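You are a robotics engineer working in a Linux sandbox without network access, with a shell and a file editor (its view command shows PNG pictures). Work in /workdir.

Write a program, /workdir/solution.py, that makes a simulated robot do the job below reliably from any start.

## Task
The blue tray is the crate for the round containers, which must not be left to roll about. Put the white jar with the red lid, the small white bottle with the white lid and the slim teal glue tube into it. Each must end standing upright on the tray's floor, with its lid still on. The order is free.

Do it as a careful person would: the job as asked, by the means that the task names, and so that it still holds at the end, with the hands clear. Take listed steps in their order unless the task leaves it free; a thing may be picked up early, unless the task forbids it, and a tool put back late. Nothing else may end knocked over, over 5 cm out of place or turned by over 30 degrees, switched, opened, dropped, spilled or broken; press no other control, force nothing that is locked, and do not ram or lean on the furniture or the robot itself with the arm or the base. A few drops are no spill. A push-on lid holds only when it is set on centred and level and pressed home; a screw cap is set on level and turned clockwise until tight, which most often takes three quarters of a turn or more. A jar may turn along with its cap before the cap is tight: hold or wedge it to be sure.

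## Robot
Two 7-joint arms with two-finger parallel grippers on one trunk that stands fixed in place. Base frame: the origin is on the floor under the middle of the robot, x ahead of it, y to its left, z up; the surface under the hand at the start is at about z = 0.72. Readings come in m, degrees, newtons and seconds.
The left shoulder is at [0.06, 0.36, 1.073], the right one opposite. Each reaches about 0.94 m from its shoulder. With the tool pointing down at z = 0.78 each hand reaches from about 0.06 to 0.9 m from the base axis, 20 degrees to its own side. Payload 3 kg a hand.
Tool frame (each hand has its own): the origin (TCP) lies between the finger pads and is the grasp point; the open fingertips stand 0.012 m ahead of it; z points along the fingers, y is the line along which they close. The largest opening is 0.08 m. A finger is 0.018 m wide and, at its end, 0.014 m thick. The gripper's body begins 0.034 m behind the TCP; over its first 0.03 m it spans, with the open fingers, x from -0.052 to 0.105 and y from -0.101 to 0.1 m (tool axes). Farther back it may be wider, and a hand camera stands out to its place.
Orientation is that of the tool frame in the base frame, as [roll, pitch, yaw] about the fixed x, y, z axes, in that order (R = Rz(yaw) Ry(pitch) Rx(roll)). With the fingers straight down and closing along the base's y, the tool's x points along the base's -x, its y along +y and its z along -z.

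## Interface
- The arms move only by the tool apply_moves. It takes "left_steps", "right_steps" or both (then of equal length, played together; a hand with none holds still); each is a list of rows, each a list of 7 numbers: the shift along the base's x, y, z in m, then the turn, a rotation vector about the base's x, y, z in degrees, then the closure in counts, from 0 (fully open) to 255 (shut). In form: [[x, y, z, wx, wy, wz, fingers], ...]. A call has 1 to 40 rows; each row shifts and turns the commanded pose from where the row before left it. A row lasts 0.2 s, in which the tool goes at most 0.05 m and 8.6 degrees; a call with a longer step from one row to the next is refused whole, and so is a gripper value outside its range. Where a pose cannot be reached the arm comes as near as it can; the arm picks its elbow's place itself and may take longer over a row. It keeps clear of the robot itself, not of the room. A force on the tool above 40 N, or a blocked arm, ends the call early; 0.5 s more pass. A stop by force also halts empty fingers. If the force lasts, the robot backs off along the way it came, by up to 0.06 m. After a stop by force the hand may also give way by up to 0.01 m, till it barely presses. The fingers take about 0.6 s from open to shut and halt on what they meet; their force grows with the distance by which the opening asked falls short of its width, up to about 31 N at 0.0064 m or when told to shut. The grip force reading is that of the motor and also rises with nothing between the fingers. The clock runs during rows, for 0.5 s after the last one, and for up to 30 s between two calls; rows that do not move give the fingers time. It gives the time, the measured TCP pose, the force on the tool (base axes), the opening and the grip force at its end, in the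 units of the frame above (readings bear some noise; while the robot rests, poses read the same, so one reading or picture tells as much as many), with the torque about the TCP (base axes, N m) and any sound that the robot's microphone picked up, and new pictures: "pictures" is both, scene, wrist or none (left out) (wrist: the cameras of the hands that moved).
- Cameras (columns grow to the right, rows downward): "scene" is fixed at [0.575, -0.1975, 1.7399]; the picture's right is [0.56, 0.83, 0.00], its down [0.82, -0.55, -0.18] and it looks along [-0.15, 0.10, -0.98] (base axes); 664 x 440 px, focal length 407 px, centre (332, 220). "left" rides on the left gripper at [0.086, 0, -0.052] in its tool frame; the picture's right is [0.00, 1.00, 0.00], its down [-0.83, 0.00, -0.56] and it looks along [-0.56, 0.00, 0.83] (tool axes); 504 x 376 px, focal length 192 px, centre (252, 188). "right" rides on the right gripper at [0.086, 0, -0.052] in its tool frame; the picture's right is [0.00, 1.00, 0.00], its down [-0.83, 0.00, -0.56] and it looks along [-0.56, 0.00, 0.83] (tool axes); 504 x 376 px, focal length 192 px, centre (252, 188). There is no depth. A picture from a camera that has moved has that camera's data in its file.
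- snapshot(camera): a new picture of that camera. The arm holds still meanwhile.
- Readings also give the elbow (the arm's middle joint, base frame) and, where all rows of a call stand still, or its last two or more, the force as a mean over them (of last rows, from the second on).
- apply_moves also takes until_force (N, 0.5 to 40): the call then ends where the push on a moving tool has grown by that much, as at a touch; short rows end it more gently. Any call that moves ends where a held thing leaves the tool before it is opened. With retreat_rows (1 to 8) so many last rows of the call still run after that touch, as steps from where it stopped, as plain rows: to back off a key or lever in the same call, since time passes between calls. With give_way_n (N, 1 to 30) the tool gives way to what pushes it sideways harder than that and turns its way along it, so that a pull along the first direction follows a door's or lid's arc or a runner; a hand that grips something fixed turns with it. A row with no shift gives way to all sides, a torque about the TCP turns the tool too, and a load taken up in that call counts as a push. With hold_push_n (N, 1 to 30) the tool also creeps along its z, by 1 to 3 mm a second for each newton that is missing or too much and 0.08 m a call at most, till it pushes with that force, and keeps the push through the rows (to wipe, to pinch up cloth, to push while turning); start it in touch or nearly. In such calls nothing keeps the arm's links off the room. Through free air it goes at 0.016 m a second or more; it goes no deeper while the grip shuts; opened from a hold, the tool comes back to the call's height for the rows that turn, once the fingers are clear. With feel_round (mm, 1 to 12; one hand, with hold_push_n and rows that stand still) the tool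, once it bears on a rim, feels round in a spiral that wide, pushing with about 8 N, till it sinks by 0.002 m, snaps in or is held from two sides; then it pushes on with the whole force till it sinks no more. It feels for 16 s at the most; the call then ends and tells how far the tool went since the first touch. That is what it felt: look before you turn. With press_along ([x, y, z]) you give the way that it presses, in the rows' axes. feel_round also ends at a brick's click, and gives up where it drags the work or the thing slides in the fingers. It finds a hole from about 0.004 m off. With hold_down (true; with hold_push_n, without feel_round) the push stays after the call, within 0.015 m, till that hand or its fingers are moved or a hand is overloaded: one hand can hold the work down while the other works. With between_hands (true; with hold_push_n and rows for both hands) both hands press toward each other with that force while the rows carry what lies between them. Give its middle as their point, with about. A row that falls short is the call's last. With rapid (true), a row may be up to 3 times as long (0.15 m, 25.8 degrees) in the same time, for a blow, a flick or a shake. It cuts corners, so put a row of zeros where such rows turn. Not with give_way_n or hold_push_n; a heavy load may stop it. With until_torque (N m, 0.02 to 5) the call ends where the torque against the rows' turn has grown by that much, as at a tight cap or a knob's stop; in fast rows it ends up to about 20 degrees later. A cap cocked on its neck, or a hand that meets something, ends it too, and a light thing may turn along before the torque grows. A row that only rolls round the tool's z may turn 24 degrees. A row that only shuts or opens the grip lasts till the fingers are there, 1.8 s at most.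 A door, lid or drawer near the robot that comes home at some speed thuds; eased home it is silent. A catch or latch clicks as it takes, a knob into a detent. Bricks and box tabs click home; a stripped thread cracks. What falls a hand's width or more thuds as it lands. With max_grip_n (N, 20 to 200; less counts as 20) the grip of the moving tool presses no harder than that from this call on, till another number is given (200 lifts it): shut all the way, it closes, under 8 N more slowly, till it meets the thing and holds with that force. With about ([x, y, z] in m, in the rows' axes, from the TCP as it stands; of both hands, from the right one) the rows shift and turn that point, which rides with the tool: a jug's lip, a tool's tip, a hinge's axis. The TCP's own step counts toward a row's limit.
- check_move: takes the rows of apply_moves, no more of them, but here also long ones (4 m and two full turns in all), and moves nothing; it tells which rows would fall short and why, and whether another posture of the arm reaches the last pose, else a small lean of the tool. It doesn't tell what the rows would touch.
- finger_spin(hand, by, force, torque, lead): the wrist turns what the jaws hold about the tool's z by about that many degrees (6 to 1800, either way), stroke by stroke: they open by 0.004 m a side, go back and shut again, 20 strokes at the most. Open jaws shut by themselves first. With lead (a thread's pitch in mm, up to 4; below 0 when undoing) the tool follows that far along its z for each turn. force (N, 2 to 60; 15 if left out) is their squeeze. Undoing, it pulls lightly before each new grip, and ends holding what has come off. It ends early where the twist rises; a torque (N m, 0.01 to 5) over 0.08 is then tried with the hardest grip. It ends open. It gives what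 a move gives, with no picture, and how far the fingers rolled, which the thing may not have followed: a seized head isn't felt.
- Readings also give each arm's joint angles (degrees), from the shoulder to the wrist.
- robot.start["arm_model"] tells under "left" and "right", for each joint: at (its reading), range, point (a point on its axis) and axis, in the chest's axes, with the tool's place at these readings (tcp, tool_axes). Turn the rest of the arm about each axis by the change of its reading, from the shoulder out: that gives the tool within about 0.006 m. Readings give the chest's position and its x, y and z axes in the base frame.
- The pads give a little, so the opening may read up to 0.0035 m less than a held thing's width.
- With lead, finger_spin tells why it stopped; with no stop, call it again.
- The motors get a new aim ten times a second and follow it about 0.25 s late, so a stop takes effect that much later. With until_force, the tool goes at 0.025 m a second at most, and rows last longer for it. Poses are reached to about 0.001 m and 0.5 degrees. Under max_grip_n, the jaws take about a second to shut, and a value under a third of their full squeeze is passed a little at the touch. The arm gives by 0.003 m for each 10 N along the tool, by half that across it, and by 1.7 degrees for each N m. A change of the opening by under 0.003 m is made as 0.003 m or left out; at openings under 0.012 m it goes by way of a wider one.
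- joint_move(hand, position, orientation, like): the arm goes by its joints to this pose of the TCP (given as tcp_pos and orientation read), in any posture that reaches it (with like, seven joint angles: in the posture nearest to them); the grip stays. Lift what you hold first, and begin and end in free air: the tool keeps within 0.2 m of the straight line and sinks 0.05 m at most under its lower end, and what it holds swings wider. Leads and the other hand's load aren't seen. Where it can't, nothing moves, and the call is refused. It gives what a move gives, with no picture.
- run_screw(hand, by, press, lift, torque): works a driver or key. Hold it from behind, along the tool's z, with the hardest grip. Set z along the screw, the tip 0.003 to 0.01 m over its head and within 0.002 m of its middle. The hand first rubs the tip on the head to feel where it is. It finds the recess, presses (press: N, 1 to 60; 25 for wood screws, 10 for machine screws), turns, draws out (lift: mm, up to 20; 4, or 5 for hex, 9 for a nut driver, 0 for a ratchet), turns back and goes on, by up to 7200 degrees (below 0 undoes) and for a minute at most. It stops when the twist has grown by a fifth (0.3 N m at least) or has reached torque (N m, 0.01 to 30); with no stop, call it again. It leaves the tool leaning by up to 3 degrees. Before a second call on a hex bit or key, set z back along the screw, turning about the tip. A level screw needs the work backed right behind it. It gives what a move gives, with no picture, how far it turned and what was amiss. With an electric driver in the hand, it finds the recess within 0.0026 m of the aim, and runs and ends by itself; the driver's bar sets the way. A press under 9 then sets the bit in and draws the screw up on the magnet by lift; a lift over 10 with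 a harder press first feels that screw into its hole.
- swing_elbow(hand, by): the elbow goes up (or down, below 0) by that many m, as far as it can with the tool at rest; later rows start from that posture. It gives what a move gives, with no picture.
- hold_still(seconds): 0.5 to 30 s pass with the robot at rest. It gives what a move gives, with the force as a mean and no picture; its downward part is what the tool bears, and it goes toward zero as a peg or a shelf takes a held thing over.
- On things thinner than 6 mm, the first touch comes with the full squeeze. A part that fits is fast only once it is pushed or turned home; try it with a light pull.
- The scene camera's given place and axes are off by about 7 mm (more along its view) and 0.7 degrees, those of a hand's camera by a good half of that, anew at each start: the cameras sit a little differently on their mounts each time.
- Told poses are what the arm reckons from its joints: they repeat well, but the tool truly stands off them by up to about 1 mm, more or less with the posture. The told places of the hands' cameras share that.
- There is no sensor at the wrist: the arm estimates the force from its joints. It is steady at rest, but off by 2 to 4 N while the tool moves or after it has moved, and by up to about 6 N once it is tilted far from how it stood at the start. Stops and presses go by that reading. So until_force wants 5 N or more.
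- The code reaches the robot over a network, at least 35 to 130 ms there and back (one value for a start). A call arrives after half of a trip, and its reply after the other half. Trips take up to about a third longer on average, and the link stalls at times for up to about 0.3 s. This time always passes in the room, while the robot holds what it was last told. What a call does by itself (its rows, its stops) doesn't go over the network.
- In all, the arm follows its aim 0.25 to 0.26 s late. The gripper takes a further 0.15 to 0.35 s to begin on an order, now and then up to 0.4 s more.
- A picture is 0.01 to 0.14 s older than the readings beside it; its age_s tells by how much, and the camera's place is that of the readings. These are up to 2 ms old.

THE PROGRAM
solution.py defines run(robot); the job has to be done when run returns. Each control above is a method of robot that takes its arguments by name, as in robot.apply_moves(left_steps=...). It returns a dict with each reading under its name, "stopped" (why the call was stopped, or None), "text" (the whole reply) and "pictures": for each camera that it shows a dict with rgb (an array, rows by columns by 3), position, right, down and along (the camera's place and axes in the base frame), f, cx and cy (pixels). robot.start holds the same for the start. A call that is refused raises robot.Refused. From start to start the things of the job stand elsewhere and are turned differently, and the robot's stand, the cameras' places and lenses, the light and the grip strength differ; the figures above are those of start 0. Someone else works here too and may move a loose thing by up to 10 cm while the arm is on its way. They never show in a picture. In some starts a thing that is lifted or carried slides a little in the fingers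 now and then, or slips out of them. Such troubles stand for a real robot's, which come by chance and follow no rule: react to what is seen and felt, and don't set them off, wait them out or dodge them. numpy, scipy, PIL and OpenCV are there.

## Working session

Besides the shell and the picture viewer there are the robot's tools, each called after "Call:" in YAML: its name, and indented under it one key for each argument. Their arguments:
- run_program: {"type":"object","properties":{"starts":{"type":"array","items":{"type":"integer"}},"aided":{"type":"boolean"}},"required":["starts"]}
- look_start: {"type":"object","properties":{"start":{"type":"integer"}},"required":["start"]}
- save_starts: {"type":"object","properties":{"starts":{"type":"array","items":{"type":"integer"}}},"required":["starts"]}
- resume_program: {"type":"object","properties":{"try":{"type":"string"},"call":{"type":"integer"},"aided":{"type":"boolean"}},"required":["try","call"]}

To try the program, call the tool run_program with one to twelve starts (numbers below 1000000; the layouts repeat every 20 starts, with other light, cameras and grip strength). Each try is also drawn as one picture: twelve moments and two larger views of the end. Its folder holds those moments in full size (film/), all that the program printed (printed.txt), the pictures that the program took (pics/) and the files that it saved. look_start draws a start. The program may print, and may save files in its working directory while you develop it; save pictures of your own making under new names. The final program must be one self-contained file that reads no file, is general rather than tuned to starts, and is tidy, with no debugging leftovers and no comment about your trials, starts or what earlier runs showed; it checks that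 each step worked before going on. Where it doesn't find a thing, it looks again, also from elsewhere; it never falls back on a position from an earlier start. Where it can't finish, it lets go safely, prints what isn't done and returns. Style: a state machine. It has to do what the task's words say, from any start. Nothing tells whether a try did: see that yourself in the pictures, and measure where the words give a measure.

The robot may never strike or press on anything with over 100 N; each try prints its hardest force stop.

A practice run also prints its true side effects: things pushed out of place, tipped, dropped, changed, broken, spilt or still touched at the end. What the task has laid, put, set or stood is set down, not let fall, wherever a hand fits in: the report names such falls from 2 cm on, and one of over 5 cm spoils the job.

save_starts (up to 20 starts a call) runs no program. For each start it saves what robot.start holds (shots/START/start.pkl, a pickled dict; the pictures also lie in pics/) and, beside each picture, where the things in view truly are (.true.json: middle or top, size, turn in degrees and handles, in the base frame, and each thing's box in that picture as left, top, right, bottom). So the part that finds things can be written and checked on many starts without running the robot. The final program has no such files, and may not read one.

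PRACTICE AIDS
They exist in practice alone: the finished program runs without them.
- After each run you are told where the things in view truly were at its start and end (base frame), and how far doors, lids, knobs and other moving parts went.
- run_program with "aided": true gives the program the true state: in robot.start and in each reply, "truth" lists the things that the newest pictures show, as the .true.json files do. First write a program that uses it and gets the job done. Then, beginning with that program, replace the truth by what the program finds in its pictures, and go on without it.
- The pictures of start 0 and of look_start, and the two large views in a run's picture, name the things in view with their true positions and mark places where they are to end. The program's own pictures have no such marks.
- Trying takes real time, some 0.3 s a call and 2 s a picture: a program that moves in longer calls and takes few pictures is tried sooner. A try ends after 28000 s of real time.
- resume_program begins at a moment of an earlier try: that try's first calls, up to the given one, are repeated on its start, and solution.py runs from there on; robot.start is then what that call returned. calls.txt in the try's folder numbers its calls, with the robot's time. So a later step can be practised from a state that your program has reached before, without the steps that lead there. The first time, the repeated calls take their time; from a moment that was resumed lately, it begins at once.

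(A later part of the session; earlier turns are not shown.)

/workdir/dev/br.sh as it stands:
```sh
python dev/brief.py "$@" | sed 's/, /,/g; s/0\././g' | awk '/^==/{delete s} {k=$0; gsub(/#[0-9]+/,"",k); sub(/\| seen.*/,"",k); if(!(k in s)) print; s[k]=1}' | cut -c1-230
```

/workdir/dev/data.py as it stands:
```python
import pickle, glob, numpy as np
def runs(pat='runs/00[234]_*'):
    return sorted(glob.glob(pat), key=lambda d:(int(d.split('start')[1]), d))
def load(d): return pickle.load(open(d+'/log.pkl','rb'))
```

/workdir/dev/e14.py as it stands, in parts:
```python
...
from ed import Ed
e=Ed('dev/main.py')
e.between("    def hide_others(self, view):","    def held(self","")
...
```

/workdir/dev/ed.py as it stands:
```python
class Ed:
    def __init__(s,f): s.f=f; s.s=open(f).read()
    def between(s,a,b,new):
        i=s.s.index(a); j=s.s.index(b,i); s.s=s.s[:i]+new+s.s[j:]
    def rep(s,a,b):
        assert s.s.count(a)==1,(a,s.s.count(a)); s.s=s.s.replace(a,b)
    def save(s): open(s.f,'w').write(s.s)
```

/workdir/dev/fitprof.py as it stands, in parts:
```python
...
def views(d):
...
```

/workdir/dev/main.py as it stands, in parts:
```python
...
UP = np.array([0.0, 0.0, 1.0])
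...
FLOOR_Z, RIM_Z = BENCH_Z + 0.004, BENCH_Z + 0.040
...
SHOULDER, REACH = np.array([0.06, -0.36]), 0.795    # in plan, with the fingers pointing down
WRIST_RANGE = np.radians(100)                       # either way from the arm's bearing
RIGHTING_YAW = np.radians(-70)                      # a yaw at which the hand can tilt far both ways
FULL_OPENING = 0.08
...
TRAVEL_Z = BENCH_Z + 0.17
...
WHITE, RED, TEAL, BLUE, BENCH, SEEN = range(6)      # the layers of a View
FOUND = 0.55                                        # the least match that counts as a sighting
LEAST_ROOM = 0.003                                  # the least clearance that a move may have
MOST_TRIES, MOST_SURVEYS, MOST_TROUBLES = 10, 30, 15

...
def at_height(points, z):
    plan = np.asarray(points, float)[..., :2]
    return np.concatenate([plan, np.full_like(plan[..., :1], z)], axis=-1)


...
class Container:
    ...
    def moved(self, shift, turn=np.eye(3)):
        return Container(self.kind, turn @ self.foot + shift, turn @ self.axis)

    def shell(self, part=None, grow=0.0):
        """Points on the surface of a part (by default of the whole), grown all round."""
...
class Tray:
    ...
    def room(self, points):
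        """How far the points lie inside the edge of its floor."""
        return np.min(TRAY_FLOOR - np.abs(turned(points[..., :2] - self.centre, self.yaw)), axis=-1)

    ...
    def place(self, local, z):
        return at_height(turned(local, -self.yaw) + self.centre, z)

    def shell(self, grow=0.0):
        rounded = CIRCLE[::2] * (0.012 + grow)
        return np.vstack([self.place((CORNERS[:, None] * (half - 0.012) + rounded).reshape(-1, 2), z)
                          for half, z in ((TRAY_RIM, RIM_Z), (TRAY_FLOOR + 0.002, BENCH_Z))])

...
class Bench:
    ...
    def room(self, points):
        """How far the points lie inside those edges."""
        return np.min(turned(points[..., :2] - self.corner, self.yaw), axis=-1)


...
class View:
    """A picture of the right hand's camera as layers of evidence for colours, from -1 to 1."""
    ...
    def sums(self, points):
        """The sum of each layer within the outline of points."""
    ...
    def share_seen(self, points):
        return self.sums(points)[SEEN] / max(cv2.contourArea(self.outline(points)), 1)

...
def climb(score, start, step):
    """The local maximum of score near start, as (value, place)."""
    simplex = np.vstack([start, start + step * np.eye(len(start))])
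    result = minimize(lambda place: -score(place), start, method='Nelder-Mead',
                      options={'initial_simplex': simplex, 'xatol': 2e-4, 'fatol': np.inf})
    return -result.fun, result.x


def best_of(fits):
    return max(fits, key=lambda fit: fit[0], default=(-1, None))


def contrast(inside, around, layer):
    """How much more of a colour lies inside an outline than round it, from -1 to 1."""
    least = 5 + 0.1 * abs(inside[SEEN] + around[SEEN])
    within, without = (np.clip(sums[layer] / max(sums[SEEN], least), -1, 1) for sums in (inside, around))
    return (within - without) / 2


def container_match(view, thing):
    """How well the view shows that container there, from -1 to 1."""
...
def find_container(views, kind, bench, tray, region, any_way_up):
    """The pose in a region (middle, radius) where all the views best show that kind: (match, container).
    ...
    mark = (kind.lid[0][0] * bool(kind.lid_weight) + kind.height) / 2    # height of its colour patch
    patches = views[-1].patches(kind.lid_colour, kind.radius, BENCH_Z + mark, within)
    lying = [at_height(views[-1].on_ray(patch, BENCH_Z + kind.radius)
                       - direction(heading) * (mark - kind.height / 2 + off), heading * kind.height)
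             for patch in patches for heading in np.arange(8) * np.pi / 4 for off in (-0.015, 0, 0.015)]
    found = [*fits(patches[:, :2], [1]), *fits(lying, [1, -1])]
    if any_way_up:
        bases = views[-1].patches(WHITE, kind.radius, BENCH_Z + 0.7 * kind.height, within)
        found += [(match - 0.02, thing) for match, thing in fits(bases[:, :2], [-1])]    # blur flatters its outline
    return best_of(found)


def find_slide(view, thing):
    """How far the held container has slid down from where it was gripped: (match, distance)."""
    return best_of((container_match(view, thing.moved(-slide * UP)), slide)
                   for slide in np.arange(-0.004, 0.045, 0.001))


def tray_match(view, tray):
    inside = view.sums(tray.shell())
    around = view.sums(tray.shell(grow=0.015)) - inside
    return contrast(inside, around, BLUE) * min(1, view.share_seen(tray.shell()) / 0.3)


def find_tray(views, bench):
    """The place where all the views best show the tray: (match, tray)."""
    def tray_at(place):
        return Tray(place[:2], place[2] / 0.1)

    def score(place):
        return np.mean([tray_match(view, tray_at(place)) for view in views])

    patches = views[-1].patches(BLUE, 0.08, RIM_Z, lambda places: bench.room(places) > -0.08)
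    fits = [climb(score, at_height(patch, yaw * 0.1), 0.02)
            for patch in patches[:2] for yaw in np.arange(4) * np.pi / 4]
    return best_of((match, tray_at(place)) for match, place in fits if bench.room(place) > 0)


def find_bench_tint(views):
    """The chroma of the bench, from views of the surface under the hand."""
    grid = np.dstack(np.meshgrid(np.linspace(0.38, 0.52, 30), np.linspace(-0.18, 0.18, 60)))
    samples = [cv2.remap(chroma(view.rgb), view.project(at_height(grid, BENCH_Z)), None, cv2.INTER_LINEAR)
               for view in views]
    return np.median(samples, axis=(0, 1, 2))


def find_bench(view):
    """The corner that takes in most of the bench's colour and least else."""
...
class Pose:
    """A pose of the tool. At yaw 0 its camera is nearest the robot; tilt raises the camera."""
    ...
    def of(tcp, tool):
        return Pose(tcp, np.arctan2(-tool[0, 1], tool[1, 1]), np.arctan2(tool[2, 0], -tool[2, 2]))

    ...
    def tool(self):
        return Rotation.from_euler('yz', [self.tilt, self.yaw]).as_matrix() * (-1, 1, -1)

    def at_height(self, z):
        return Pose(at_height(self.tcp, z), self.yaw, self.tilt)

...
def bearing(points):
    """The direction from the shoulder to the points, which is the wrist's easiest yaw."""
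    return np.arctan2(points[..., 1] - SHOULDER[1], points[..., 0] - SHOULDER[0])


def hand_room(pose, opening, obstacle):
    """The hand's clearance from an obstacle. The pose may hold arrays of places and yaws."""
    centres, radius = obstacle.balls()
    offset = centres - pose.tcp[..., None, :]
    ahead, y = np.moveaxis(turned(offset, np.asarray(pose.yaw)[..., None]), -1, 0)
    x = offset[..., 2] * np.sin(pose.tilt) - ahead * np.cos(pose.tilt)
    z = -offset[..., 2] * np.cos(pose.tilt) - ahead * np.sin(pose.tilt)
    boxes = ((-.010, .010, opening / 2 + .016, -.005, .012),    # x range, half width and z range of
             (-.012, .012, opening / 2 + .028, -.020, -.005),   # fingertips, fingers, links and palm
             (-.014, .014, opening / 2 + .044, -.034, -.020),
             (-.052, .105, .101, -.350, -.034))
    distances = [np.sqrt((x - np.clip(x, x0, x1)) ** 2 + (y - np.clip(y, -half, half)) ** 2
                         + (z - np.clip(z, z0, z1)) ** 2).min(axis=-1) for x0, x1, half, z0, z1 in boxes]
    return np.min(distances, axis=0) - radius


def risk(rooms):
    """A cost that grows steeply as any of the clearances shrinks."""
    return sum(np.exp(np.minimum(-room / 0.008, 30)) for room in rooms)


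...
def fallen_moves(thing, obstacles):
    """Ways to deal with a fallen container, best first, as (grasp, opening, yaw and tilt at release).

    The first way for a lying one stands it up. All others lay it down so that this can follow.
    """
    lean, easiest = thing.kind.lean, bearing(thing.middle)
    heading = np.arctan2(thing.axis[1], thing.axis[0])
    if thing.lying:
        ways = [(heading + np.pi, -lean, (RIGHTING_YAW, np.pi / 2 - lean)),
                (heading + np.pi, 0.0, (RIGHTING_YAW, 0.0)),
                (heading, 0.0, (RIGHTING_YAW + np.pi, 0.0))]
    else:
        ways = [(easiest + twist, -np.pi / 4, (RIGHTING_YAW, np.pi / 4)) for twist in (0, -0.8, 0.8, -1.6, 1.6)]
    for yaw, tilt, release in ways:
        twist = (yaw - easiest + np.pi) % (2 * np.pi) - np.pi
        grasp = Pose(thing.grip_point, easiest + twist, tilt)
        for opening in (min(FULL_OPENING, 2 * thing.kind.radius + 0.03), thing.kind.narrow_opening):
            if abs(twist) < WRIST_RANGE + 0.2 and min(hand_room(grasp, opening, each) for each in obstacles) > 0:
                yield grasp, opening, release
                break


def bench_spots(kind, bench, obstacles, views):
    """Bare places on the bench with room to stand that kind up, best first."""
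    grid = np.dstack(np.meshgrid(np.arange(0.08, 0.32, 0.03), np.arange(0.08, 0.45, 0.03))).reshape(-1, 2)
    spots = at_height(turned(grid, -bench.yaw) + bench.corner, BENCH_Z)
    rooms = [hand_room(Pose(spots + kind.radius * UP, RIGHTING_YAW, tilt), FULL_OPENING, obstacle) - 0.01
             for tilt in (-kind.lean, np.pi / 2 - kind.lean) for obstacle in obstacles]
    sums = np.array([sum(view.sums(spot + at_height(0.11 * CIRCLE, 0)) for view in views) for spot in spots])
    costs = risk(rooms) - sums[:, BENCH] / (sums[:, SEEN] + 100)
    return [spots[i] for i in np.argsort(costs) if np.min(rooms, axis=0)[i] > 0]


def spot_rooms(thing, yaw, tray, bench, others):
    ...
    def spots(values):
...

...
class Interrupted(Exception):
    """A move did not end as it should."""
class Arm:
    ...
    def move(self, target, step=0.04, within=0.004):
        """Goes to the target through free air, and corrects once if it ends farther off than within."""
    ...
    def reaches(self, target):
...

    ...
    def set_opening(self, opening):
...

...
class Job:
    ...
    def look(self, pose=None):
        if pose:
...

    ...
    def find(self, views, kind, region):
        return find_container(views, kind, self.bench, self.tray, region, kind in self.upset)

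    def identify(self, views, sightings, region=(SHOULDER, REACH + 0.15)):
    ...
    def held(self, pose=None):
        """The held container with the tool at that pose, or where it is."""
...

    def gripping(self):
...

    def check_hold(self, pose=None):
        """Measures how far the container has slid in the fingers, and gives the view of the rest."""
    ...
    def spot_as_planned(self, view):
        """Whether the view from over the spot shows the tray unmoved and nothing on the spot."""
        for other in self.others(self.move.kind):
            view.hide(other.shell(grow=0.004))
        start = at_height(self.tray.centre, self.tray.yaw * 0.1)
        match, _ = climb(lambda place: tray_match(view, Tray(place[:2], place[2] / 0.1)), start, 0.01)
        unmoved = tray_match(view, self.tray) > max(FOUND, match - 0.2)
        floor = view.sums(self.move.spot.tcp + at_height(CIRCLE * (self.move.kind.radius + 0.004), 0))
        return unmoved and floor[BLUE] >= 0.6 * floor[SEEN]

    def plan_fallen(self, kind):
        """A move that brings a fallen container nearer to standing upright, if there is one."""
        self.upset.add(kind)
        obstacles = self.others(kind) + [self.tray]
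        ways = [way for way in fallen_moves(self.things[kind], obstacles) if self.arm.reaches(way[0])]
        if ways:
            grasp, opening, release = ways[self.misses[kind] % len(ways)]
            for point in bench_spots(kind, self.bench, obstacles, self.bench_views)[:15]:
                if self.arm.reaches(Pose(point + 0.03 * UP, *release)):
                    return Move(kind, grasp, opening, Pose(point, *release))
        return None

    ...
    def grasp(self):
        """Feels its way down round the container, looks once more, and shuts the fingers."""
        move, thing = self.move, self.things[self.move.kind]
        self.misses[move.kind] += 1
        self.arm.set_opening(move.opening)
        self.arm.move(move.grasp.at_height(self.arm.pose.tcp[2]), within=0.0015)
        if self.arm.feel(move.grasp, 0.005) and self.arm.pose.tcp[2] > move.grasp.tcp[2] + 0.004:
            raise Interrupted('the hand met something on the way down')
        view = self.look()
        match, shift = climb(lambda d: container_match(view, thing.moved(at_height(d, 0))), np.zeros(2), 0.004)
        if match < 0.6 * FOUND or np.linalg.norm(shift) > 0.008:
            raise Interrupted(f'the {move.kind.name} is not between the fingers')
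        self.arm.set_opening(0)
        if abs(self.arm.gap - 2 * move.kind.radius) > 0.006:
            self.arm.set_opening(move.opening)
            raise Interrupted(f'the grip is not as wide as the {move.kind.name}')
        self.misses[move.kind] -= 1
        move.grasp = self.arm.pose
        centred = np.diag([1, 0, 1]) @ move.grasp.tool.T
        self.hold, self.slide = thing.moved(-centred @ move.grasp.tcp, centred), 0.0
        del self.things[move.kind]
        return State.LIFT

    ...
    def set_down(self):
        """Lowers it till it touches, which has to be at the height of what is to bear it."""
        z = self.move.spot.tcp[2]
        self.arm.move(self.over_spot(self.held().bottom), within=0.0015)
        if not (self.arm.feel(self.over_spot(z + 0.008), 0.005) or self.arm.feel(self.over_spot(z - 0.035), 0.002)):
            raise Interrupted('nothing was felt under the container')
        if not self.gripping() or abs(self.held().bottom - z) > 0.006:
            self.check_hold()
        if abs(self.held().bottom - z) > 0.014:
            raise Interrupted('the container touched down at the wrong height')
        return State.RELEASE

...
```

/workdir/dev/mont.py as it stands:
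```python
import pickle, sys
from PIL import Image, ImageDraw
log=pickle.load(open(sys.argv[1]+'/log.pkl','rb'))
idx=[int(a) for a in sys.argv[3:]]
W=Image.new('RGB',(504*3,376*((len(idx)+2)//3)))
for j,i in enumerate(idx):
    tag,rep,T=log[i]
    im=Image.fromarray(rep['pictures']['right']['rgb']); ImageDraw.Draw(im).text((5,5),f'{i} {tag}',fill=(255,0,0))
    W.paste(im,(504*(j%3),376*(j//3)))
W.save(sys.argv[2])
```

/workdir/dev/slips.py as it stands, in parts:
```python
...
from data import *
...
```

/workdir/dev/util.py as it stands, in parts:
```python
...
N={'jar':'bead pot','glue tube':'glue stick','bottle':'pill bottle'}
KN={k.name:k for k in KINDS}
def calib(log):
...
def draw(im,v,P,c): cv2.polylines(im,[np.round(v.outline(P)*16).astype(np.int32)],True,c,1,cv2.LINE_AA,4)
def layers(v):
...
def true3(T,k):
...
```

```bash
cd /workdir && cat > dev/t10.py <<'EOF'
exec(open('dev/util.py').read())
import glob
A=[];B=[]
for d in sorted(sum([glob.glob(p) for p in sys.argv[1:]],[])):
    log=load(d); c=calib(log); out=[]
    for i,(tag,rep,T) in enumerate(log):
        if tag in('grasp bottle','grasp jar'):
            k=KN[tag[6:]]
            if T[N[k.name]]['tilt']<20: continue
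            v=View(rep,*c); t=true3(T,k)
            m,sh=climb(lambda d: container_match(v,t.moved(at_height(d,0))),np.zeros(2),.004)
            m0=container_match(v,t); out.append(f"{k.name[0]}{rep['right_orientation'][1]:.0f}:{m0:.2f}/{m:.2f}@{np.linalg.norm(sh)*1000:.0f}")
            if (m<.35 or np.linalg.norm(sh)>.008) and (not A or last!=d):
                last=d; im=v.rgb[...,::-1].copy(); w=layers(v); draw(w,v,t.shell(),(0,200,255)); A.append(im[130:376,140:364]); B.append(w[130:376,140:364])
    if out: print(d[5:],*out)
cv2.imwrite('dev/a.png',np.vstack([np.hstack(A[:6]),np.hstack(B[:6])]))
EOF
python dev/t10.py 'runs/009*' 'runs/010*'
```

```text
009_start40 j20:0.39/0.48@9
009_start41 j20:0.49/0.51@1 b30:0.23/0.25@4 b0:0.76/0.76@0
009_start42 b30:-0.19/0.23@45 b0:0.57/0.60@3
009_start43 j20:0.44/0.54@9 b0:0.81/0.85@2 b0:0.65/0.68@2
009_start45 b0:0.65/0.67@1
010_start48 b30:-0.01/0.18@35 b0:0.74/0.75@1 b0:0.32/0.34@2 b0:0.29/0.32@4 b0:0.25/0.32@4 b-0:0.28/0.33@4 b-0:0.30/0.35@3 b0:0.33/0.38@2 b0:0.38/0.40@2
010_start49 b-0:0.36/0.37@1 b-0:0.36/0.36@1 b0:0.31/0.33@3 b-0:0.35/0.37@2 b0:0.29/0.31@5 b0:0.28/0.36@5 b0:0.33/0.35@3 b0:0.31/0.35@4 b-0:0.29/0.35@6
```

View /workdir/dev/a.png

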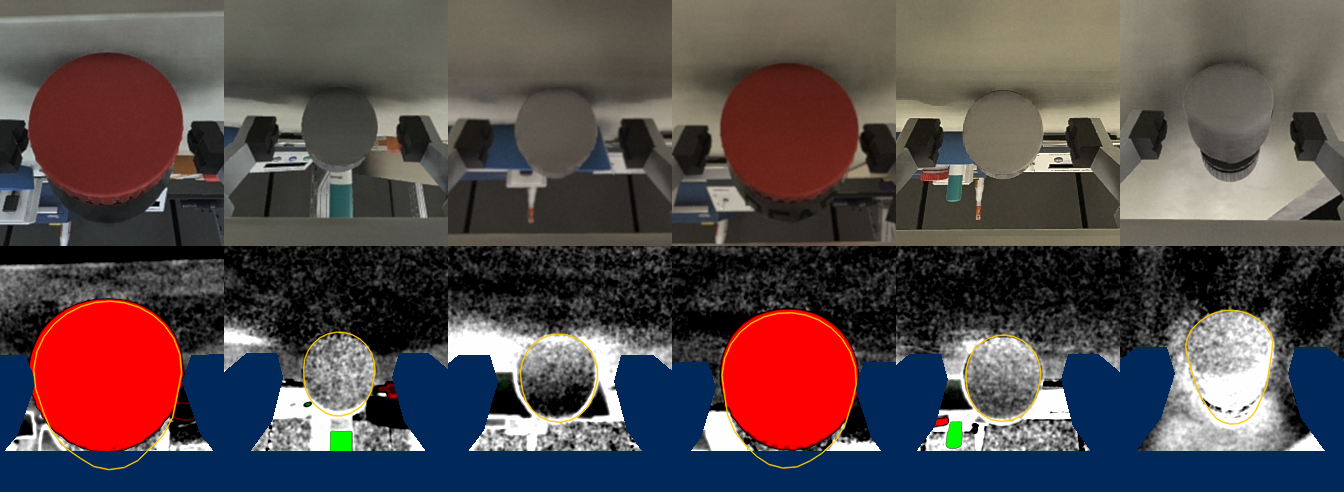

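```bash
cd /workdir && cat > dev/e15.py <<'EOF'
import sys; sys.path.insert(0,'dev')
from ed import Ed
e=Ed('dev/main.py')
e.rep('''WRIST_RANGE = np.radians(100)                       # either way from the arm's bearing
''','''WRIST_RANGE, WRIST_LIMIT = np.radians([100, 135])   # easy and utmost, either way from the bearing
''')
e.rep("MOST_TRIES, MOST_SURVEYS, MOST_TROUBLES = 10, 30, 15","MOST_TRIES, MOST_SURVEYS, MOST_TROUBLES = 20, 60, 25")
e.rep("        return Pose(tcp, np.arctan2(-tool[0, 1], tool[1, 1]), np.arctan2(tool[2, 0], -tool[2, 2]))",
      "        yaw = np.arctan2(-tool[0, 1], tool[1, 1])\n        return Pose(tcp, bearing(tcp) + twist_at(tcp, yaw), np.arctan2(tool[2, 0], -tool[2, 2]))")
e.rep('''def hand_room(pose''','''def twist_at(point, yaw):
    """How far that yaw has the wrist turned from its easiest at that point."""
    return (yaw - bearing(point) + np.pi) % (2 * np.pi) - np.pi


def hand_room(pose''')
e.rep('''        twist = (yaw - easiest + np.pi) % (2 * np.pi) - np.pi
''','''        twist = twist_at(thing.middle, yaw)
''')
e.rep("abs(twist) < WRIST_RANGE + 0.2 and","abs(twist) < WRIST_LIMIT and")
e.rep('''    costs = risk(rooms) - sums[:, BENCH] / (sums[:, SEEN] + 100)
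    return [spots[i] for i in np.argsort(costs) if np.min(rooms, axis=0)[i] > 0]
''','''    costs = risk(rooms) - sums[:, BENCH] / (sums[:, SEEN] + 100)
    usable = (np.min(rooms, axis=0) > 0) & (np.abs(twist_at(spots, RIGHTING_YAW)) < WRIST_LIMIT - 0.2)
    return spots[usable][np.argsort(costs[usable])]
''')
e.rep('''                if self.arm.reaches(Pose(point + 0.03 * UP, *release)):
''','''                if all(self.arm.reaches(Pose(point + 0.03 * UP, *turn))
                       for turn in (release, (RIGHTING_YAW, -kind.lean))):
''')
e.rep('''        return find_container(views, kind, self.bench, self.tray, region, kind in self.upset)
''','''        ends_differ = kind.lid_weight > 0 or views[-1].tcp[2] < TRAVEL_Z    # by colour, or by shape from close by
        return find_container(views, kind, self.bench, self.tray, region, ends_differ and kind in self.upset)
''')
e.rep("    # blur flatters its outline","")
e.rep('''        found += [(match - 0.02, thing) for''','''        found += [(match - 0.025, thing) for''')
e.between("        view = self.look()\n        match, shift = climb","        self.arm.set_opening(0)\n",'''        if thing.upright and not stands_there(self.look(), thing):
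            raise Interrupted(f'the {move.kind.name} is not between the fingers')
''')
e.rep('''def find_slide(view''','''def stands_there(view, thing):
    """Whether a view from close by still shows the container in its place."""
    match, shift = climb(lambda shift: container_match(view, thing.moved(at_height(shift, 0))), np.zeros(2), 0.004)
    return match > 0.6 * FOUND and np.linalg.norm(shift) < 0.008


def find_slide(view''')
e.rep('''        if not self.gripping() or abs(self.held().bottom - z) > 0.006:
            self.check_hold()
        if abs(self.held().bottom - z) > 0.014:
            raise Interrupted('the container touched down at the wrong height')
''','''        if not self.gripping() or self.held().bottom > z + 0.006:
            self.check_hold()
        if self.held().bottom > z + 0.014:
            raise Interrupted('the container touched down too high')
''')
e.save()
EOF
python dev/e15.py; (cat dev/main.py dev/tail.py dev/stage_drop.py; echo "_RANGE=(-1,0); _KINDS=[0,1,1,2,2]; _H=0.05; _TILT=0.45") > solution.py; python -c "import solution"
```

```text
(no output)
```

Call:
run_program:
  starts: [46,48,49,54,55,56,57,58]
  aided: true

```text
start 46: the program ran to its end; ended at 422 s after 246 calls; force stops 0; side effects: none; picture: runs/012_start46/film.png
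truly, at the start (base frame, m): bead pot middle [0.481, 0.137, 0.754], turned -90.0 degrees; sorting tray top [0.769, -0.175, 0.724], turned -73.0 degrees; pill bottle middle [0.481, -0.013, 0.745], turned -90.0 degrees; glue stick middle [0.448, -0.248, 0.768], turned 66.0 degrees; clip box middle [0.655, 0.228, 0.733], turned -10.0 degrees; long toy block middle [0.68, 0.31, 0.735], turned -65.0 degrees; bead pot lid middle [0.481, 0.137, 0.785], turned -90.0 degrees; kitchen scale middle [0.75, 0.085, 0.729], turned -90.0 degrees; kitchen scale tare button middle [0.664, 0.03, 0.739], slid to -0.0 (shut 0.0, open 0.002); checker board middle [0.825, 0.3, 0.725], turned -86.0 degrees; pill bottle lid middle [0.481, -0.013, 0.767], turned -90.0 degrees; SCAN button middle [0.972, 0.23, 0.771], slid to -0.0 (shut 0.0, open 0.002); CAL button middle [0.972, 0.18, 0.771], slid to -0.0 (shut 0.0, open 0.002); CLR button middle [0.972, 0.13, 0.771], slid to -0.0 (shut 0.0, open 0.002); sorting tray middle [0.769, -0.175, 0.74], turned -73.0 degrees
truly, at the end (base frame, m): bead pot middle [0.815, -0.166, 0.758], turned -79.0 degrees; sorting tray top [0.769, -0.175, 0.724], turned -73.0 degrees; pill bottle middle [0.703, -0.2, 0.749], turned -90.0 degrees; glue stick middle [0.746, -0.131, 0.772], turned 47.0 degrees; pill bottle lid middle [0.703, -0.2, 0.771], turned -90.0 degrees
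truly, parts that move: kitchen scale tare button slides from 0 (shut) to 2 (open) mm: -0 at the start, -0 to -0 on the way, -0 at the end; SCAN button slides from 0 (shut) to 2 (open) mm: -0 at the start, -0 to -0 on the way, -0 at the end; CAL button slides from 0 (shut) to 2 (open) mm: -0 at the start, -0 to -0 on the way, -0 at the end; CLR button slides from 0 (shut) to 2 (open) mm: -0 at the start, -0 to -0 on the way, -0 at the end; console power switch turns from -22 (shut) to 22 (open) degrees: -22 at the start, -22 to -22 on the way, -22 at the end
carry was interrupted: the bottle has left the fingers
lift was interrupted: stopped in row 4 (right hand): the held thing left the tool; the commanded pose is now the measured one
lift was interrupted: stopped in row 5 (right hand): the held thing left the tool; the commanded pose is now the measured one
Done: all three containers stand in the tray.

start 48: the program ran to its end; ended at 296 s after 161 calls; force stops 0; side effects: none; picture: runs/012_start48/film.png
truly, at the start (base frame, m): bead pot middle [0.431, 0.087, 0.754], turned -90.0 degrees; sorting tray top [0.685, -0.205, 0.724], turned -89.0 degrees; pill bottle middle [0.431, -0.063, 0.745], turned -90.0 degrees; glue stick middle [0.384, -0.045, 0.768], turned 158.0 degrees; bead pot lid middle [0.431, 0.087, 0.785], turned -90.0 degrees; pill bottle lid middle [0.431, -0.063, 0.767], turned -90.0 degrees; kitchen scale tare button middle [0.614, -0.02, 0.739], slid to -0.0 (shut 0.0, open 0.002); clip box middle [0.605, 0.178, 0.733], turned -10.0 degrees; sorting tray middle [0.685, -0.205, 0.74], turned -89.0 degrees; kitchen scale middle [0.7, 0.035, 0.729], turned -90.0 degrees; long toy block middle [0.63, 0.26,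 0.735], turned -65.0 degrees; checker board middle [0.775, 0.25, 0.725], turned -86.0 degrees; camera console plug middle [0.943, -0.235, 0.786], turned -90.0 degrees
truly, at the end (base frame, m): bead pot middle [0.623, -0.204, 0.758], turned -108.0 degrees; sorting tray top [0.685, -0.205, 0.724], turned -89.0 degrees; pill bottle middle [0.692, -0.251, 0.749], turned -129.0 degrees; glue stick middle [0.743, -0.166, 0.772], turned 174.0 degrees; bead pot lid middle [0.623, -0.204, 0.789], turned -108.0 degrees; pill bottle lid middle [0.692, -0.251, 0.771], turned -129.0 degrees; sorting tray middle [0.685, -0.205, 0.74], turned -89.0 degrees
truly, parts that move: kitchen scale tare button slides from 0 (shut) to 2 (open) mm: -0 at the start, -0 to -0 on the way, -0 at the end; console power switch turns from -22 (shut) to 22 (open) degrees: -22 at the start, -22 to -22 on the way, -22 at the end; CLR button slides from 0 (shut) to 2 (open) mm: -0 at the start, -0 to -0 on the way, -0 at the end; CAL button slides from 0 (shut) to 2 (open) mm: -0 at the start, -0 to -0 on the way, -0 at the end; SCAN button slides from 0 (shut) to 2 (open) mm: -0 at the start, -0 to -0 on the way, -0 at the end
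carry was interrupted: the bottle has left the fingers
Done: all three containers stand in the tray.

start 49: the program ran to its end; ended at 271 s after 161 calls; force stops 0; side effects: none; picture: runs/012_start49/film.png
truly, at the start (base frame, m): bead pot middle [0.431, 0.137, 0.754], turned -90.0 degrees; sorting tray top [0.592, -0.169, 0.724], turned 95.0 degrees; pill bottle middle [0.431, -0.013, 0.745], turned -90.0 degrees; glue stick middle [0.417, -0.066, 0.768], turned 66.0 degrees; bead pot lid middle [0.431, 0.137, 0.785], turned -90.0 degrees; sorting tray middle [0.592, -0.169, 0.74], turned 95.0 degrees; clip box middle [0.605, 0.228, 0.733], turned -10.0 degrees; pill bottle lid middle [0.431, -0.013, 0.767], turned -90.0 degrees; kitchen scale tare button middle [0.614, 0.03, 0.739], slid to -0.0 (shut 0.0, open 0.002); long toy block middle [0.63, 0.31, 0.735], turned -65.0 degrees; kitchen scale middle [0.7, 0.085, 0.729], turned -90.0 degrees; camera console plug middle [0.943, -0.185, 0.786], turned -90.0 degrees; checker board middle [0.775, 0.3, 0.725], turned -86.0 degrees
truly, at the end (base frame, m): bead pot middle [0.647, -0.16, 0.758], turned -95.0 degrees; sorting tray top [0.592, -0.169, 0.724], turned 95.0 degrees; pill bottle middle [0.523, -0.178, 0.749], turned -77.0 degrees; glue stick middle [0.592, -0.12, 0.772], turned 104.0 degrees; pill bottle lid middle [0.523, -0.178, 0.771], turned -77.0 degrees; bead pot lid middle [0.647, -0.16, 0.789], turned -95.0 degrees; sorting tray middle [0.592, -0.169, 0.74], turned 95.0 degrees
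truly, parts that move: kitchen scale tare button slides from 0 (shut) to 2 (open) mm: -0 at the start, -0 to -0 on the way, -0 at the end; console power switch turns from -22 (shut) to 22 (open) degrees: -22 at the start, -22 to -22 on the way, -22 at the end; CLR button slides from 0 (shut) to 2 (open) mm: -0 at the start, -0 to -0 on the way, -0 at the end; CAL button slides from 0 (shut) to 2 (open) mm: -0 at the start, -0 to -0 on the way, -0 at the end
carry was interrupted: the bottle has left the fingers
Done: all three containers stand in the tray.

start 54: the program ran to its end; ended at 332 s after 191 calls; force stops 0; side effects: none; picture: runs/012_start54/film.png
truly, at the start (base frame, m): bead pot middle [0.381, 0.137, 0.754], turned -90.0 degrees; sorting tray top [0.722, -0.147, 0.724], turned 2.0 degrees; pill bottle middle [0.381, -0.013, 0.745], turned -90.0 degrees; glue stick middle [0.317, -0.218, 0.768], turned -15.0 degrees; clip box middle [0.555, 0.228, 0.733], turned -10.0 degrees; long toy block middle [0.58, 0.31, 0.735], turned -65.0 degrees; kitchen scale middle [0.65, 0.085, 0.729], turned -90.0 degrees; bead pot lid middle [0.381, 0.137, 0.785], turned -90.0 degrees; kitchen scale tare button middle [0.564, 0.03, 0.739], slid to -0.0 (shut 0.0, open 0.002); checker board middle [0.725, 0.3, 0.725], turned -86.0 degrees; CAL button middle [0.872, 0.18, 0.771], slid to -0.0 (shut 0.0, open 0.002); SCAN button middle [0.872, 0.23, 0.771], slid to -0.0 (shut 0.0, open 0.002); sorting tray middle [0.722, -0.147, 0.74], turned 2.0 degrees; CLR button middle [0.872, 0.13, 0.771], slid to -0.0 (shut 0.0, open 0.002); console power switch middle [0.881, 0.055, 0.792], turned to -22.0 degrees (shut -22.0, open 22.0); pill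 bottle lid middle [0.381, -0.013, 0.767], turned -90.0 degrees
truly, at the end (base frame, m): bead pot middle [0.699, -0.186, 0.758], turned -47.0 degrees; sorting tray top [0.722, -0.147, 0.724], turned 2.0 degrees; pill bottle middle [0.748, -0.118, 0.749], turned -147.0 degrees; glue stick middle [0.678, -0.08, 0.772], turned 51.0 degrees; bead pot lid middle [0.699, -0.186, 0.789], turned -47.0 degrees
truly, parts that move: kitchen scale tare button slides from 0 (shut) to 2 (open) mm: -0 at the start, -0 to -0 on the way, -0 at the end; CAL button slides from 0 (shut) to 2 (open) mm: -0 at the start, -0 to -0 on the way, -0 at the end; SCAN button slides from 0 (shut) to 2 (open) mm: -0 at the start, -0 to -0 on the way, -0 at the end; CLR button slides from 0 (shut) to 2 (open) mm: -0 at the start, -0 to -0 on the way, -0 at the end; console power switch turns from -22 (shut) to 22 (open) degrees: -22 at the start, -22 to -22 on the way, -22 at the end
carry was interrupted: the glue tube has left the fingers
Done: all three containers stand in the tray.

start 55: the program ran to its end; ended at 284 s after 160 calls; force stops 0; side effects: none; picture: runs/012_start55/film.png
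truly, at the start (base frame, m): bead pot middle [0.381, 0.187, 0.754], turned -90.0 degrees; sorting tray top [0.658, -0.134, 0.724], turned 177.0 degrees; pill bottle middle [0.381, 0.037, 0.745], turned -90.0 degrees; glue stick middle [0.324, 0.019, 0.768], turned 25.0 degrees; bead pot lid middle [0.381, 0.187, 0.785], turned -90.0 degrees; kitchen scale tare button middle [0.564, 0.08, 0.739], slid to -0.0 (shut 0.0, open 0.002); pill bottle lid middle [0.381, 0.037, 0.767], turned -90.0 degrees; clip box middle [0.555, 0.278, 0.733], turned -10.0 degrees; kitchen scale middle [0.65, 0.135, 0.729], turned -90.0 degrees; sorting tray middle [0.658, -0.134, 0.74], turned 177.0 degrees; long toy block middle [0.58, 0.36, 0.735], turned -65.0 degrees; checker board middle [0.725, 0.35, 0.725], turned -86.0 degrees; console power switch middle [0.881, 0.105, 0.792], turned to -22.0 degrees (shut -22.0, open 22.0); CLR button middle [0.872, 0.18, 0.771], slid to -0.0 (shut 0.0, open 0.002); CAL button middle [0.872, 0.23, 0.771], slid to -0.0 (shut 0.0, open 0.002); SCAN button middle [0.872, 0.28, 0.771], slid to -0.0 (shut 0.0, open 0.002)
truly, at the end (base frame, m): bead pot middle [0.69, -0.102, 0.758], turned -90.0 degrees; sorting tray top [0.658, -0.134, 0.724], turned 177.0 degrees; pill bottle middle [0.637, -0.194, 0.749], turned 46.0 degrees; glue stick middle [0.614, -0.068, 0.772], turned -17.0 degrees; pill bottle lid middle [0.637, -0.194, 0.771], turned 46.0 degrees; bead pot lid middle [0.69, -0.102, 0.789], turned -90.0 degrees; sorting tray middle [0.658, -0.134, 0.74], turned 177.0 degrees; long toy block middle [0.58, 0.36, 0.735], turned -65.0 degrees
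truly, parts that move: kitchen scale tare button slides from 0 (shut) to 2 (open) mm: -0 at the start, -0 to -0 on the way, -0 at the end; console power switch turns from -22 (shut) to 22 (open) degrees: -22 at the start, -22 to -22 on the way, -22 at the end; CLR button slides from 0 (shut) to 2 (open) mm: -0 at the start, -0 to -0 on the way, -0 at the end; CAL button slides from 0 (shut) to 2 (open) mm: -0 at the start, -0 to -0 on the way, -0 at the end; SCAN button slides from 0 (shut) to 2 (open) mm: -0 at the start, -0 to -0 on the way, -0 at the end
carry was interrupted: the bottle has left the fingers
Done: all three containers stand in the tray.

start 56: the program ran to its end; ended at 320 s after 180 calls; force stops 0; side effects: none; picture: runs/012_start56/film.png
truly, at the start (base frame, m): bead pot middle [0.481, 0.187, 0.754], turned -90.0 degrees; sorting tray top [0.84, -0.134, 0.724], turned 175.0 degrees; pill bottle middle [0.481, 0.037, 0.745], turned -90.0 degrees; glue stick middle [0.425, -0.11, 0.768], turned -133.0 degrees; bead pot lid middle [0.481, 0.187, 0.785], turned -90.0 degrees; pill bottle lid middle [0.481, 0.037, 0.767], turned -90.0 degrees; kitchen scale tare button middle [0.664, 0.08, 0.739], slid to -0.0 (shut 0.0, open 0.002); clip box middle [0.655, 0.278, 0.733], turned -10.0 degrees; kitchen scale middle [0.75, 0.135, 0.729], turned -90.0 degrees; long toy block middle [0.68, 0.36, 0.735], turned -65.0 degrees; sorting tray middle [0.84, -0.134, 0.74], turned 175.0 degrees; checker board middle [0.825, 0.35, 0.725], turned -86.0 degrees; camera console plug middle [0.993, -0.135, 0.786], turned -90.0 degrees
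truly, at the end (base frame, m): bead pot middle [0.824, -0.193, 0.758], turned -11.0 degrees; sorting tray top [0.84, -0.134, 0.724], turned 175.0 degrees; pill bottle middle [0.798, -0.12, 0.749], turned -169.0 degrees; glue stick middle [0.788, -0.063, 0.772], turned 105.0 degrees
truly, parts that move: kitchen scale tare button slides from 0 (shut) to 2 (open) mm: -0 at the start, -0 to -0 on the way, -0 at the end; console power switch turns from -22 (shut) to 22 (open) degrees: -22 at the start, -22 to -22 on the way, -22 at the end; CLR button slides from 0 (shut) to 2 (open) mm: -0 at the start, -0 to -0 on the way, -0 at the end; CAL button slides from 0 (shut) to 2 (open) mm: -0 at the start, -0 to -0 on the way, -0 at the end; SCAN button slides from 0 (shut) to 2 (open) mm: -0 at the start, -0 to -0 on the way, -0 at the end
lift was interrupted: stopped in row 5 (right hand): the held thing left the tool; the commanded pose is now the measured one
carry was interrupted: the glue tube has left the fingers
Done: all three containers stand in the tray.

start 57: the program ran to its end; ended at 277 s after 163 calls; force stops 0; side effects: none; picture: runs/012_start57/film.png
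truly, at the start (base frame, m): bead pot middle [0.381, 0.137, 0.754], turned -90.0 degrees; sorting tray top [0.605, -0.189, 0.724], turned 176.0 degrees; pill bottle middle [0.381, -0.013, 0.745], turned -90.0 degrees; glue stick middle [0.451, -0.183, 0.768], turned 25.0 degrees; bead pot lid middle [0.381, 0.137, 0.785], turned -90.0 degrees; clip box middle [0.555, 0.228, 0.733], turned -10.0 degrees; kitchen scale tare button middle [0.564, 0.03, 0.739], slid to -0.0 (shut 0.0, open 0.002); kitchen scale middle [0.65, 0.085, 0.729], turned -90.0 degrees; long toy block middle [0.58, 0.31, 0.735], turned -65.0 degrees; pill bottle lid middle [0.381, -0.013, 0.767], turned -90.0 degrees; sorting tray middle [0.605, -0.189, 0.74], turned 176.0 degrees; checker board middle [0.725, 0.3, 0.725], turned -86.0 degrees; CLR button middle [0.872, 0.13, 0.771], slid to -0.0 (shut 0.0, open 0.002); CAL button middle [0.872, 0.18, 0.771], slid to -0.0 (shut 0.0, open 0.002); SCAN button middle [0.872, 0.23, 0.771], slid to -0.0 (shut 0.0, open 0.002); console power switch middle [0.881, 0.055, 0.792], turned to -22.0 degrees (shut -22.0, open 22.0)
truly, at the end (base frame, m): bead pot middle [0.582, -0.232, 0.758], turned -44.0 degrees; sorting tray top [0.605, -0.189, 0.724], turned 176.0 degrees; pill bottle middle [0.634, -0.162, 0.749], turned -147.0 degrees; glue stick middle [0.568, -0.12, 0.772], turned -86.0 degrees; bead pot lid middle [0.582, -0.232, 0.789], turned -44.0 degrees; pill bottle lid middle [0.634, -0.162, 0.771], turned -147.0 degrees; sorting tray middle [0.605, -0.189, 0.74], turned 176.0 degrees
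truly, parts that move: kitchen scale tare button slides from 0 (shut) to 2 (open) mm: -0 at the start, -0 to -0 on the way, -0 at the end; CLR button slides from 0 (shut) to 2 (open) mm: -0 at the start, -0 to -0 on the way, -0 at the end; CAL button slides from 0 (shut) to 2 (open) mm: -0 at the start, -0 to -0 on the way, -0 at the end; SCAN button slides from 0 (shut) to 2 (open) mm: -0 at the start, -0 to -0 on the way, -0 at the end; console power switch turns from -22 (shut) to 22 (open) degrees: -22 at the start, -22 to -22 on the way, -22 at the end
carry was interrupted: the glue tube has left the fingers
Done: all three containers stand in the tray.

start 58: the program ran to its end; ended at 303 s after 174 calls; force stops 0; side effects: none; picture: runs/012_start58/film.png
truly, at the start (base frame, m): bead pot middle [0.381, 0.137, 0.754], turned -90.0 degrees; sorting tray top [0.647, -0.192, 0.724], turned -86.0 degrees; pill bottle middle [0.381, -0.013, 0.745], turned -90.0 degrees; glue stick middle [0.411, -0.145, 0.768], turned -177.0 degrees; bead pot lid middle [0.381, 0.137, 0.785], turned -90.0 degrees; pill bottle lid middle [0.381, -0.013, 0.767], turned -90.0 degrees; kitchen scale tare button middle [0.564, 0.03, 0.739], slid to -0.0 (shut 0.0, open 0.002); clip box middle [0.555, 0.228, 0.733], turned -10.0 degrees; kitchen scale middle [0.65, 0.085, 0.729], turned -90.0 degrees; sorting tray middle [0.647, -0.192, 0.74], turned -86.0 degrees; long toy block middle [0.58, 0.31, 0.735], turned -65.0 degrees; checker board middle [0.725, 0.3, 0.725], turned -86.0 degrees
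truly, at the end (base frame, m): bead pot middle [0.701, -0.189, 0.758], turned -88.0 degrees; sorting tray top [0.647, -0.192, 0.724], turned -85.0 degrees; pill bottle middle [0.575, -0.201, 0.749], turned -114.0 degrees; glue stick middle [0.627, -0.165, 0.772], turned -174.0 degrees; pill bottle lid middle [0.575, -0.201, 0.771], turned -114.0 degrees; bead pot lid middle [0.701, -0.189, 0.789], turned -88.0 degrees; sorting tray middle [0.647, -0.192, 0.74], turned -85.0 degrees
truly, parts that move: kitchen scale tare button slides from 0 (shut) to 2 (open) mm: -0 at the start, -0 to -0 on the way, -0 at the end; console power switch turns from -22 (shut) to 22 (open) degrees: -22 at the start, -22 to -22 on the way, -22 at the end; CLR button slides from 0 (shut) to 2 (open) mm: -0 at the start, -0 to -0 on the way, -0 at the end; CAL button slides from 0 (shut) to 2 (open) mm: -0 at the start, -0 to -0 on the way, -0 at the end; SCAN button slides from 0 (shut) to 2 (open) mm: -0 at the start, -0 to -0 on the way, -0 at the end
carry was interrupted: the bottle has left the fingers
Done: all three containers stand in the tray.
```

```bash
cd /workdir && sh dev/br.sh runs/012_start46 runs/012_start58 | grep -v -E '^ +(PREP|#6 )' | sed 's/| seen.*\(bot([^)]*)\).*/| \1/' | cut -c1-170; python dev/slips.py 'runs/012*'; grep -h 'heard\|limit' runs/012*/out.txt | cut -c1-200 | head -20;  (cat dev/main.py dev/tail.py dev/stage_drop.py; echo "_RANGE=(0.95,1.2); _KINDS=[0,1,1,2,2]; _H=0.06; _TILT=0.4") > solution.py
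```

```text
== runs/012_start46
   PLAN APPR:jar#6 GRAS LIFT CARR SET_ RELE SURV
   #15 bead[.815,-.166,.758] glue[.448,-.248,.768] pill[.481,-.013,.745] | bot(.71,[.48,-.01],'up')
   PLAN APPR:bot#15 GRAS LIFT !!staged drop bottle 0 CARR !!the bottle has left the fingers RECO SURV
   #24 bead[.815,-.166,.758] glue[.448,-.248,.768] pill[.444,-.01,.738]/95 | bot(.79,[.47,-.01],-178)
   PLAN APPR:bot#24 GRAS LIFT !!stopped in row 4 (right hand): the he RECO SURV
   #30 bead[.815,-.166,.758] glue[.448,-.248,.768] pill[.457,-.009,.748]/180 | bot(.67,[.46,-.01],'up')
   PLAN APPR:bot#30 PLAN APPR:bot#32 GRAS LIFT CARR SET_ RELE SURV
   #40 bead[.815,-.166,.758] glue[.448,-.248,.768] pill[.457,.157,.738]/95 | bot(.71,[.47,.14],113)
   PLAN APPR:bot#40 GRAS LIFT CARR SET_ RELE SURV
   #48 bead[.815,-.166,.758] glue[.448,-.248,.768] pill[.46,.157,.745] | bot(.68,[.46,.16],'up')
   #57 bead[.815,-.166,.758] glue[.448,-.248,.768] pill[.703,-.2,.749] | bot(.83,[.7,-.2],'up')
   PLAN APPR:glu#57 GRAS LIFT !!stopped in row 5 (right hand): the he RECO SURV
   #64 bead[.815,-.166,.758] glue[.447,-.249,.768] pill[.703,-.2,.749] | bot(.83,[.7,-.2],'up')
   PLAN APPR:glu#64 GRAS LIFT CARR SET_ RELE SURV
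   #72 bead[.815,-.166,.758] glue[.746,-.131,.772] pill[.703,-.2,.749] | bot(.83,[.7,-.2],'up')
   FINI
== runs/012_start58
   PLAN APPR:jar#6 GRAS LIFT CARR SURV
   #15 bead[.381,.02,1.021]/1 glue[.411,-.145,.768] pill[.381,-.013,.745] | bot(.72,[.38,-.01],'up')
   PLAN CARR SET_ RELE SURV
   #20 bead[.701,-.189,.758] glue[.411,-.145,.768] pill[.381,-.013,.745] | bot(.73,[.38,-.01],'up')
   PLAN APPR:bot#20 GRAS LIFT !!staged drop bottle 0 CARR !!the bottle has left the fingers RECO SURV
   #30 bead[.701,-.189,.758] glue[.411,-.145,.768] pill[.357,.011,.738]/95 | bot(.78,[.37,-.0],139)
   PLAN APPR:bot#30 GRAS LIFT CARR SET_ RELE SURV
   #38 bead[.701,-.189,.758] glue[.411,-.145,.768] pill[.47,.149,.745] | bot(.7,[.47,.15],'up')
   #47 bead[.701,-.189,.758] glue[.411,-.145,.768] pill[.575,-.201,.749] | bot(.81,[.57,-.2],'up')
   PLAN APPR:glu#47 GRAS LIFT CARR SET_ RELE SURV
   #54 bead[.701,-.189,.758] glue[.627,-.165,.772] pill[.575,-.201,.749] | bot(.81,[.57,-.2],'up')
   FINI
012_start46 ['glu lift#68 28mm t1'] outs 2
012_start54 ['glu lift#36 -16mm t90'] outs 0
012_start56 ['glu lift#43 -18mm t90'] outs 1
012_start57 ['glu lift#37 -18mm t90'] outs 0
```

```bash
cd /workdir && grep -h -E 'spotcheck|      tray|sort' runs/012_start58/out.txt | sed 's/.*sort/sort/' | uniq | head -24 | cut -c1-120; python dev/stats.py 'runs/012*' 'runs/010*' | grep "^('spot"; python dev/mont.py runs/012_start58 dev/a.png 4 11 16
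```

```text
sort', [0.647, -0.192, 0.74], 0)]
      tray 0.86 (array([ 0.6492, -0.1953]), 93.5)
sort', [0.647, -0.192, 0.74], 0)]
      tray 0.97 (array([ 0.6451, -0.1931]), 93.9)
sort', [0.647, -0.192, 0.74], 0)]
      tray 0.9 (array([ 0.6456, -0.1936]), 93.8)
sort', [0.647, -0.192, 0.74], 0)]
      tray 0.88 (array([ 0.6473, -0.1968]), 93.2)
sort', [0.647, -0.192, 0.74], 0)]
      spotcheck False 0.75 0.96 [15.  2.] 1.0 2618
sort', [0.647, -0.192, 0.74], 0)]
      tray 0.97 (array([ 0.6454, -0.1931]), 93.8)
sort', [0.647, -0.192, 0.74], 0)]
      tray 0.56 (array([ 0.6454, -0.1929]), 94.2)
sort', [0.647, -0.192, 0.74], 0)]
      tray 0.54 (array([ 0.6529, -0.2017]), 91.3)
sort', [0.647, -0.192, 0.74], 0)]
      spotcheck True 0.96 0.97 [0. 1.] 1.0 1189
sort', [0.647, -0.192, 0.74], 0)]
      tray 0.96 (array([ 0.6451, -0.193 ]), 93.9)
sort', [0.647, -0.192, 0.74], 0)]
      tray 0.9 (array([ 0.646 , -0.1935]), 94.1)
sort', [0.647, -0.192, 0.74], 0)]
      tray 0.88 (array([ 0.6498, -0.1968]), 93.0)
('spot', 'False', '') 1 match [0.75 0.75 0.75 0.75] mean [ 21. 100.] min [ 21. 100.] max [ 21. 100.]
('spot', 'True', '') 46 match [0.7  0.84 0.92 0.97] mean [  3.3 100. ] min [  0. 100.] max [ 16. 100.]
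```

View /workdir/dev/a.png

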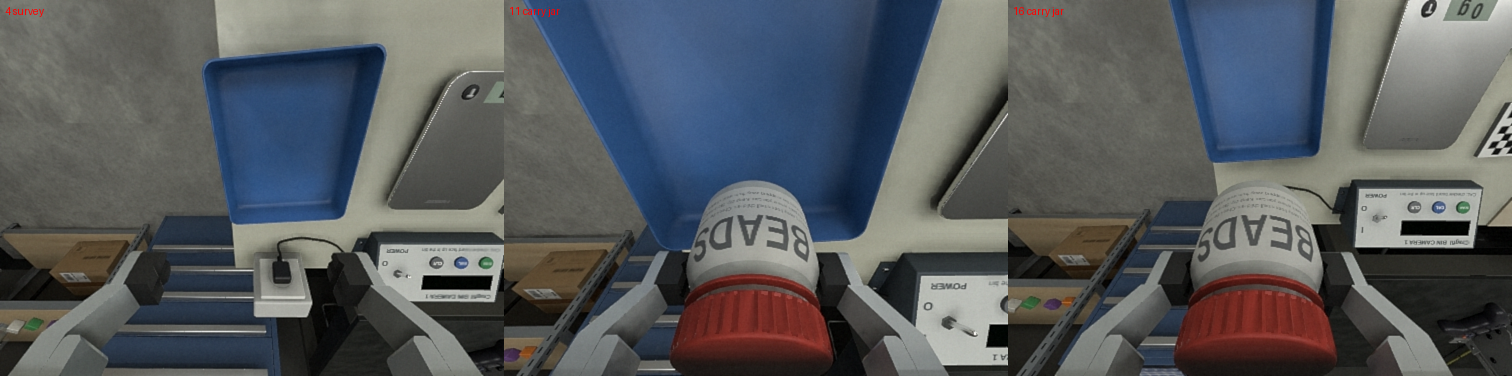

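```bash
cd /workdir && cat > dev/e16.py <<'EOF'
import sys; sys.path.insert(0,'dev')
from ed import Ed
e=Ed('dev/main.py')
e.between("def tray_match(view, tray):","def find_bench_tint(",'''def tray_match(view, tray):
    inside = view.sums(tray.shell())
    return contrast(inside, view.sums(tray.shell(grow=0.015)) - inside, BLUE)


def tray_at(place):
    """The tray at a place whose third number is a tenth of its yaw."""
    return Tray(place[:2], place[2] / 0.1)


def find_tray(views, bench):
    """The place where all the views best show the tray: (match, tray)."""
    def score(place):
        tray = tray_at(place)
        return np.mean([tray_match(view, tray) * min(1, view.share_seen(tray.shell()) / 0.3) for view in views])

    patches = views[-1].patches(BLUE, 0.08, RIM_Z, lambda places: bench.room(places) > -0.08)
    fits = [climb(score, at_height(patch, yaw * 0.1), 0.02)
            for patch in patches[:2] for yaw in np.arange(4) * np.pi / 4]
    return best_of((match, tray_at(place)) for match, place in fits if bench.room(place) > 0)


def tray_is_there(view, tray):
    """Whether the view shows the tray there, and not clearly better at a place nearby."""
    best, _ = climb(lambda place: tray_match(view, tray_at(place)), at_height(tray.centre, tray.yaw * 0.1), 0.01)
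    return tray_match(view, tray) > max(FOUND, best - 0.2)


''')
e.between("        start = at_height(self.tray.centre","        floor = view.sums(","")
e.rep("return unmoved and floor[BLUE]","return tray_is_there(view, self.tray) and floor[BLUE]")
e.save()
EOF
python dev/e16.py; (cat dev/main.py dev/tail.py dev/stage_drop.py; echo "_RANGE=(0.95,1.2); _KINDS=[0,1,1,2,2]; _H=0.06; _TILT=0.4") > solution.py; python -c "import solution"
```

```text
(no output)
```

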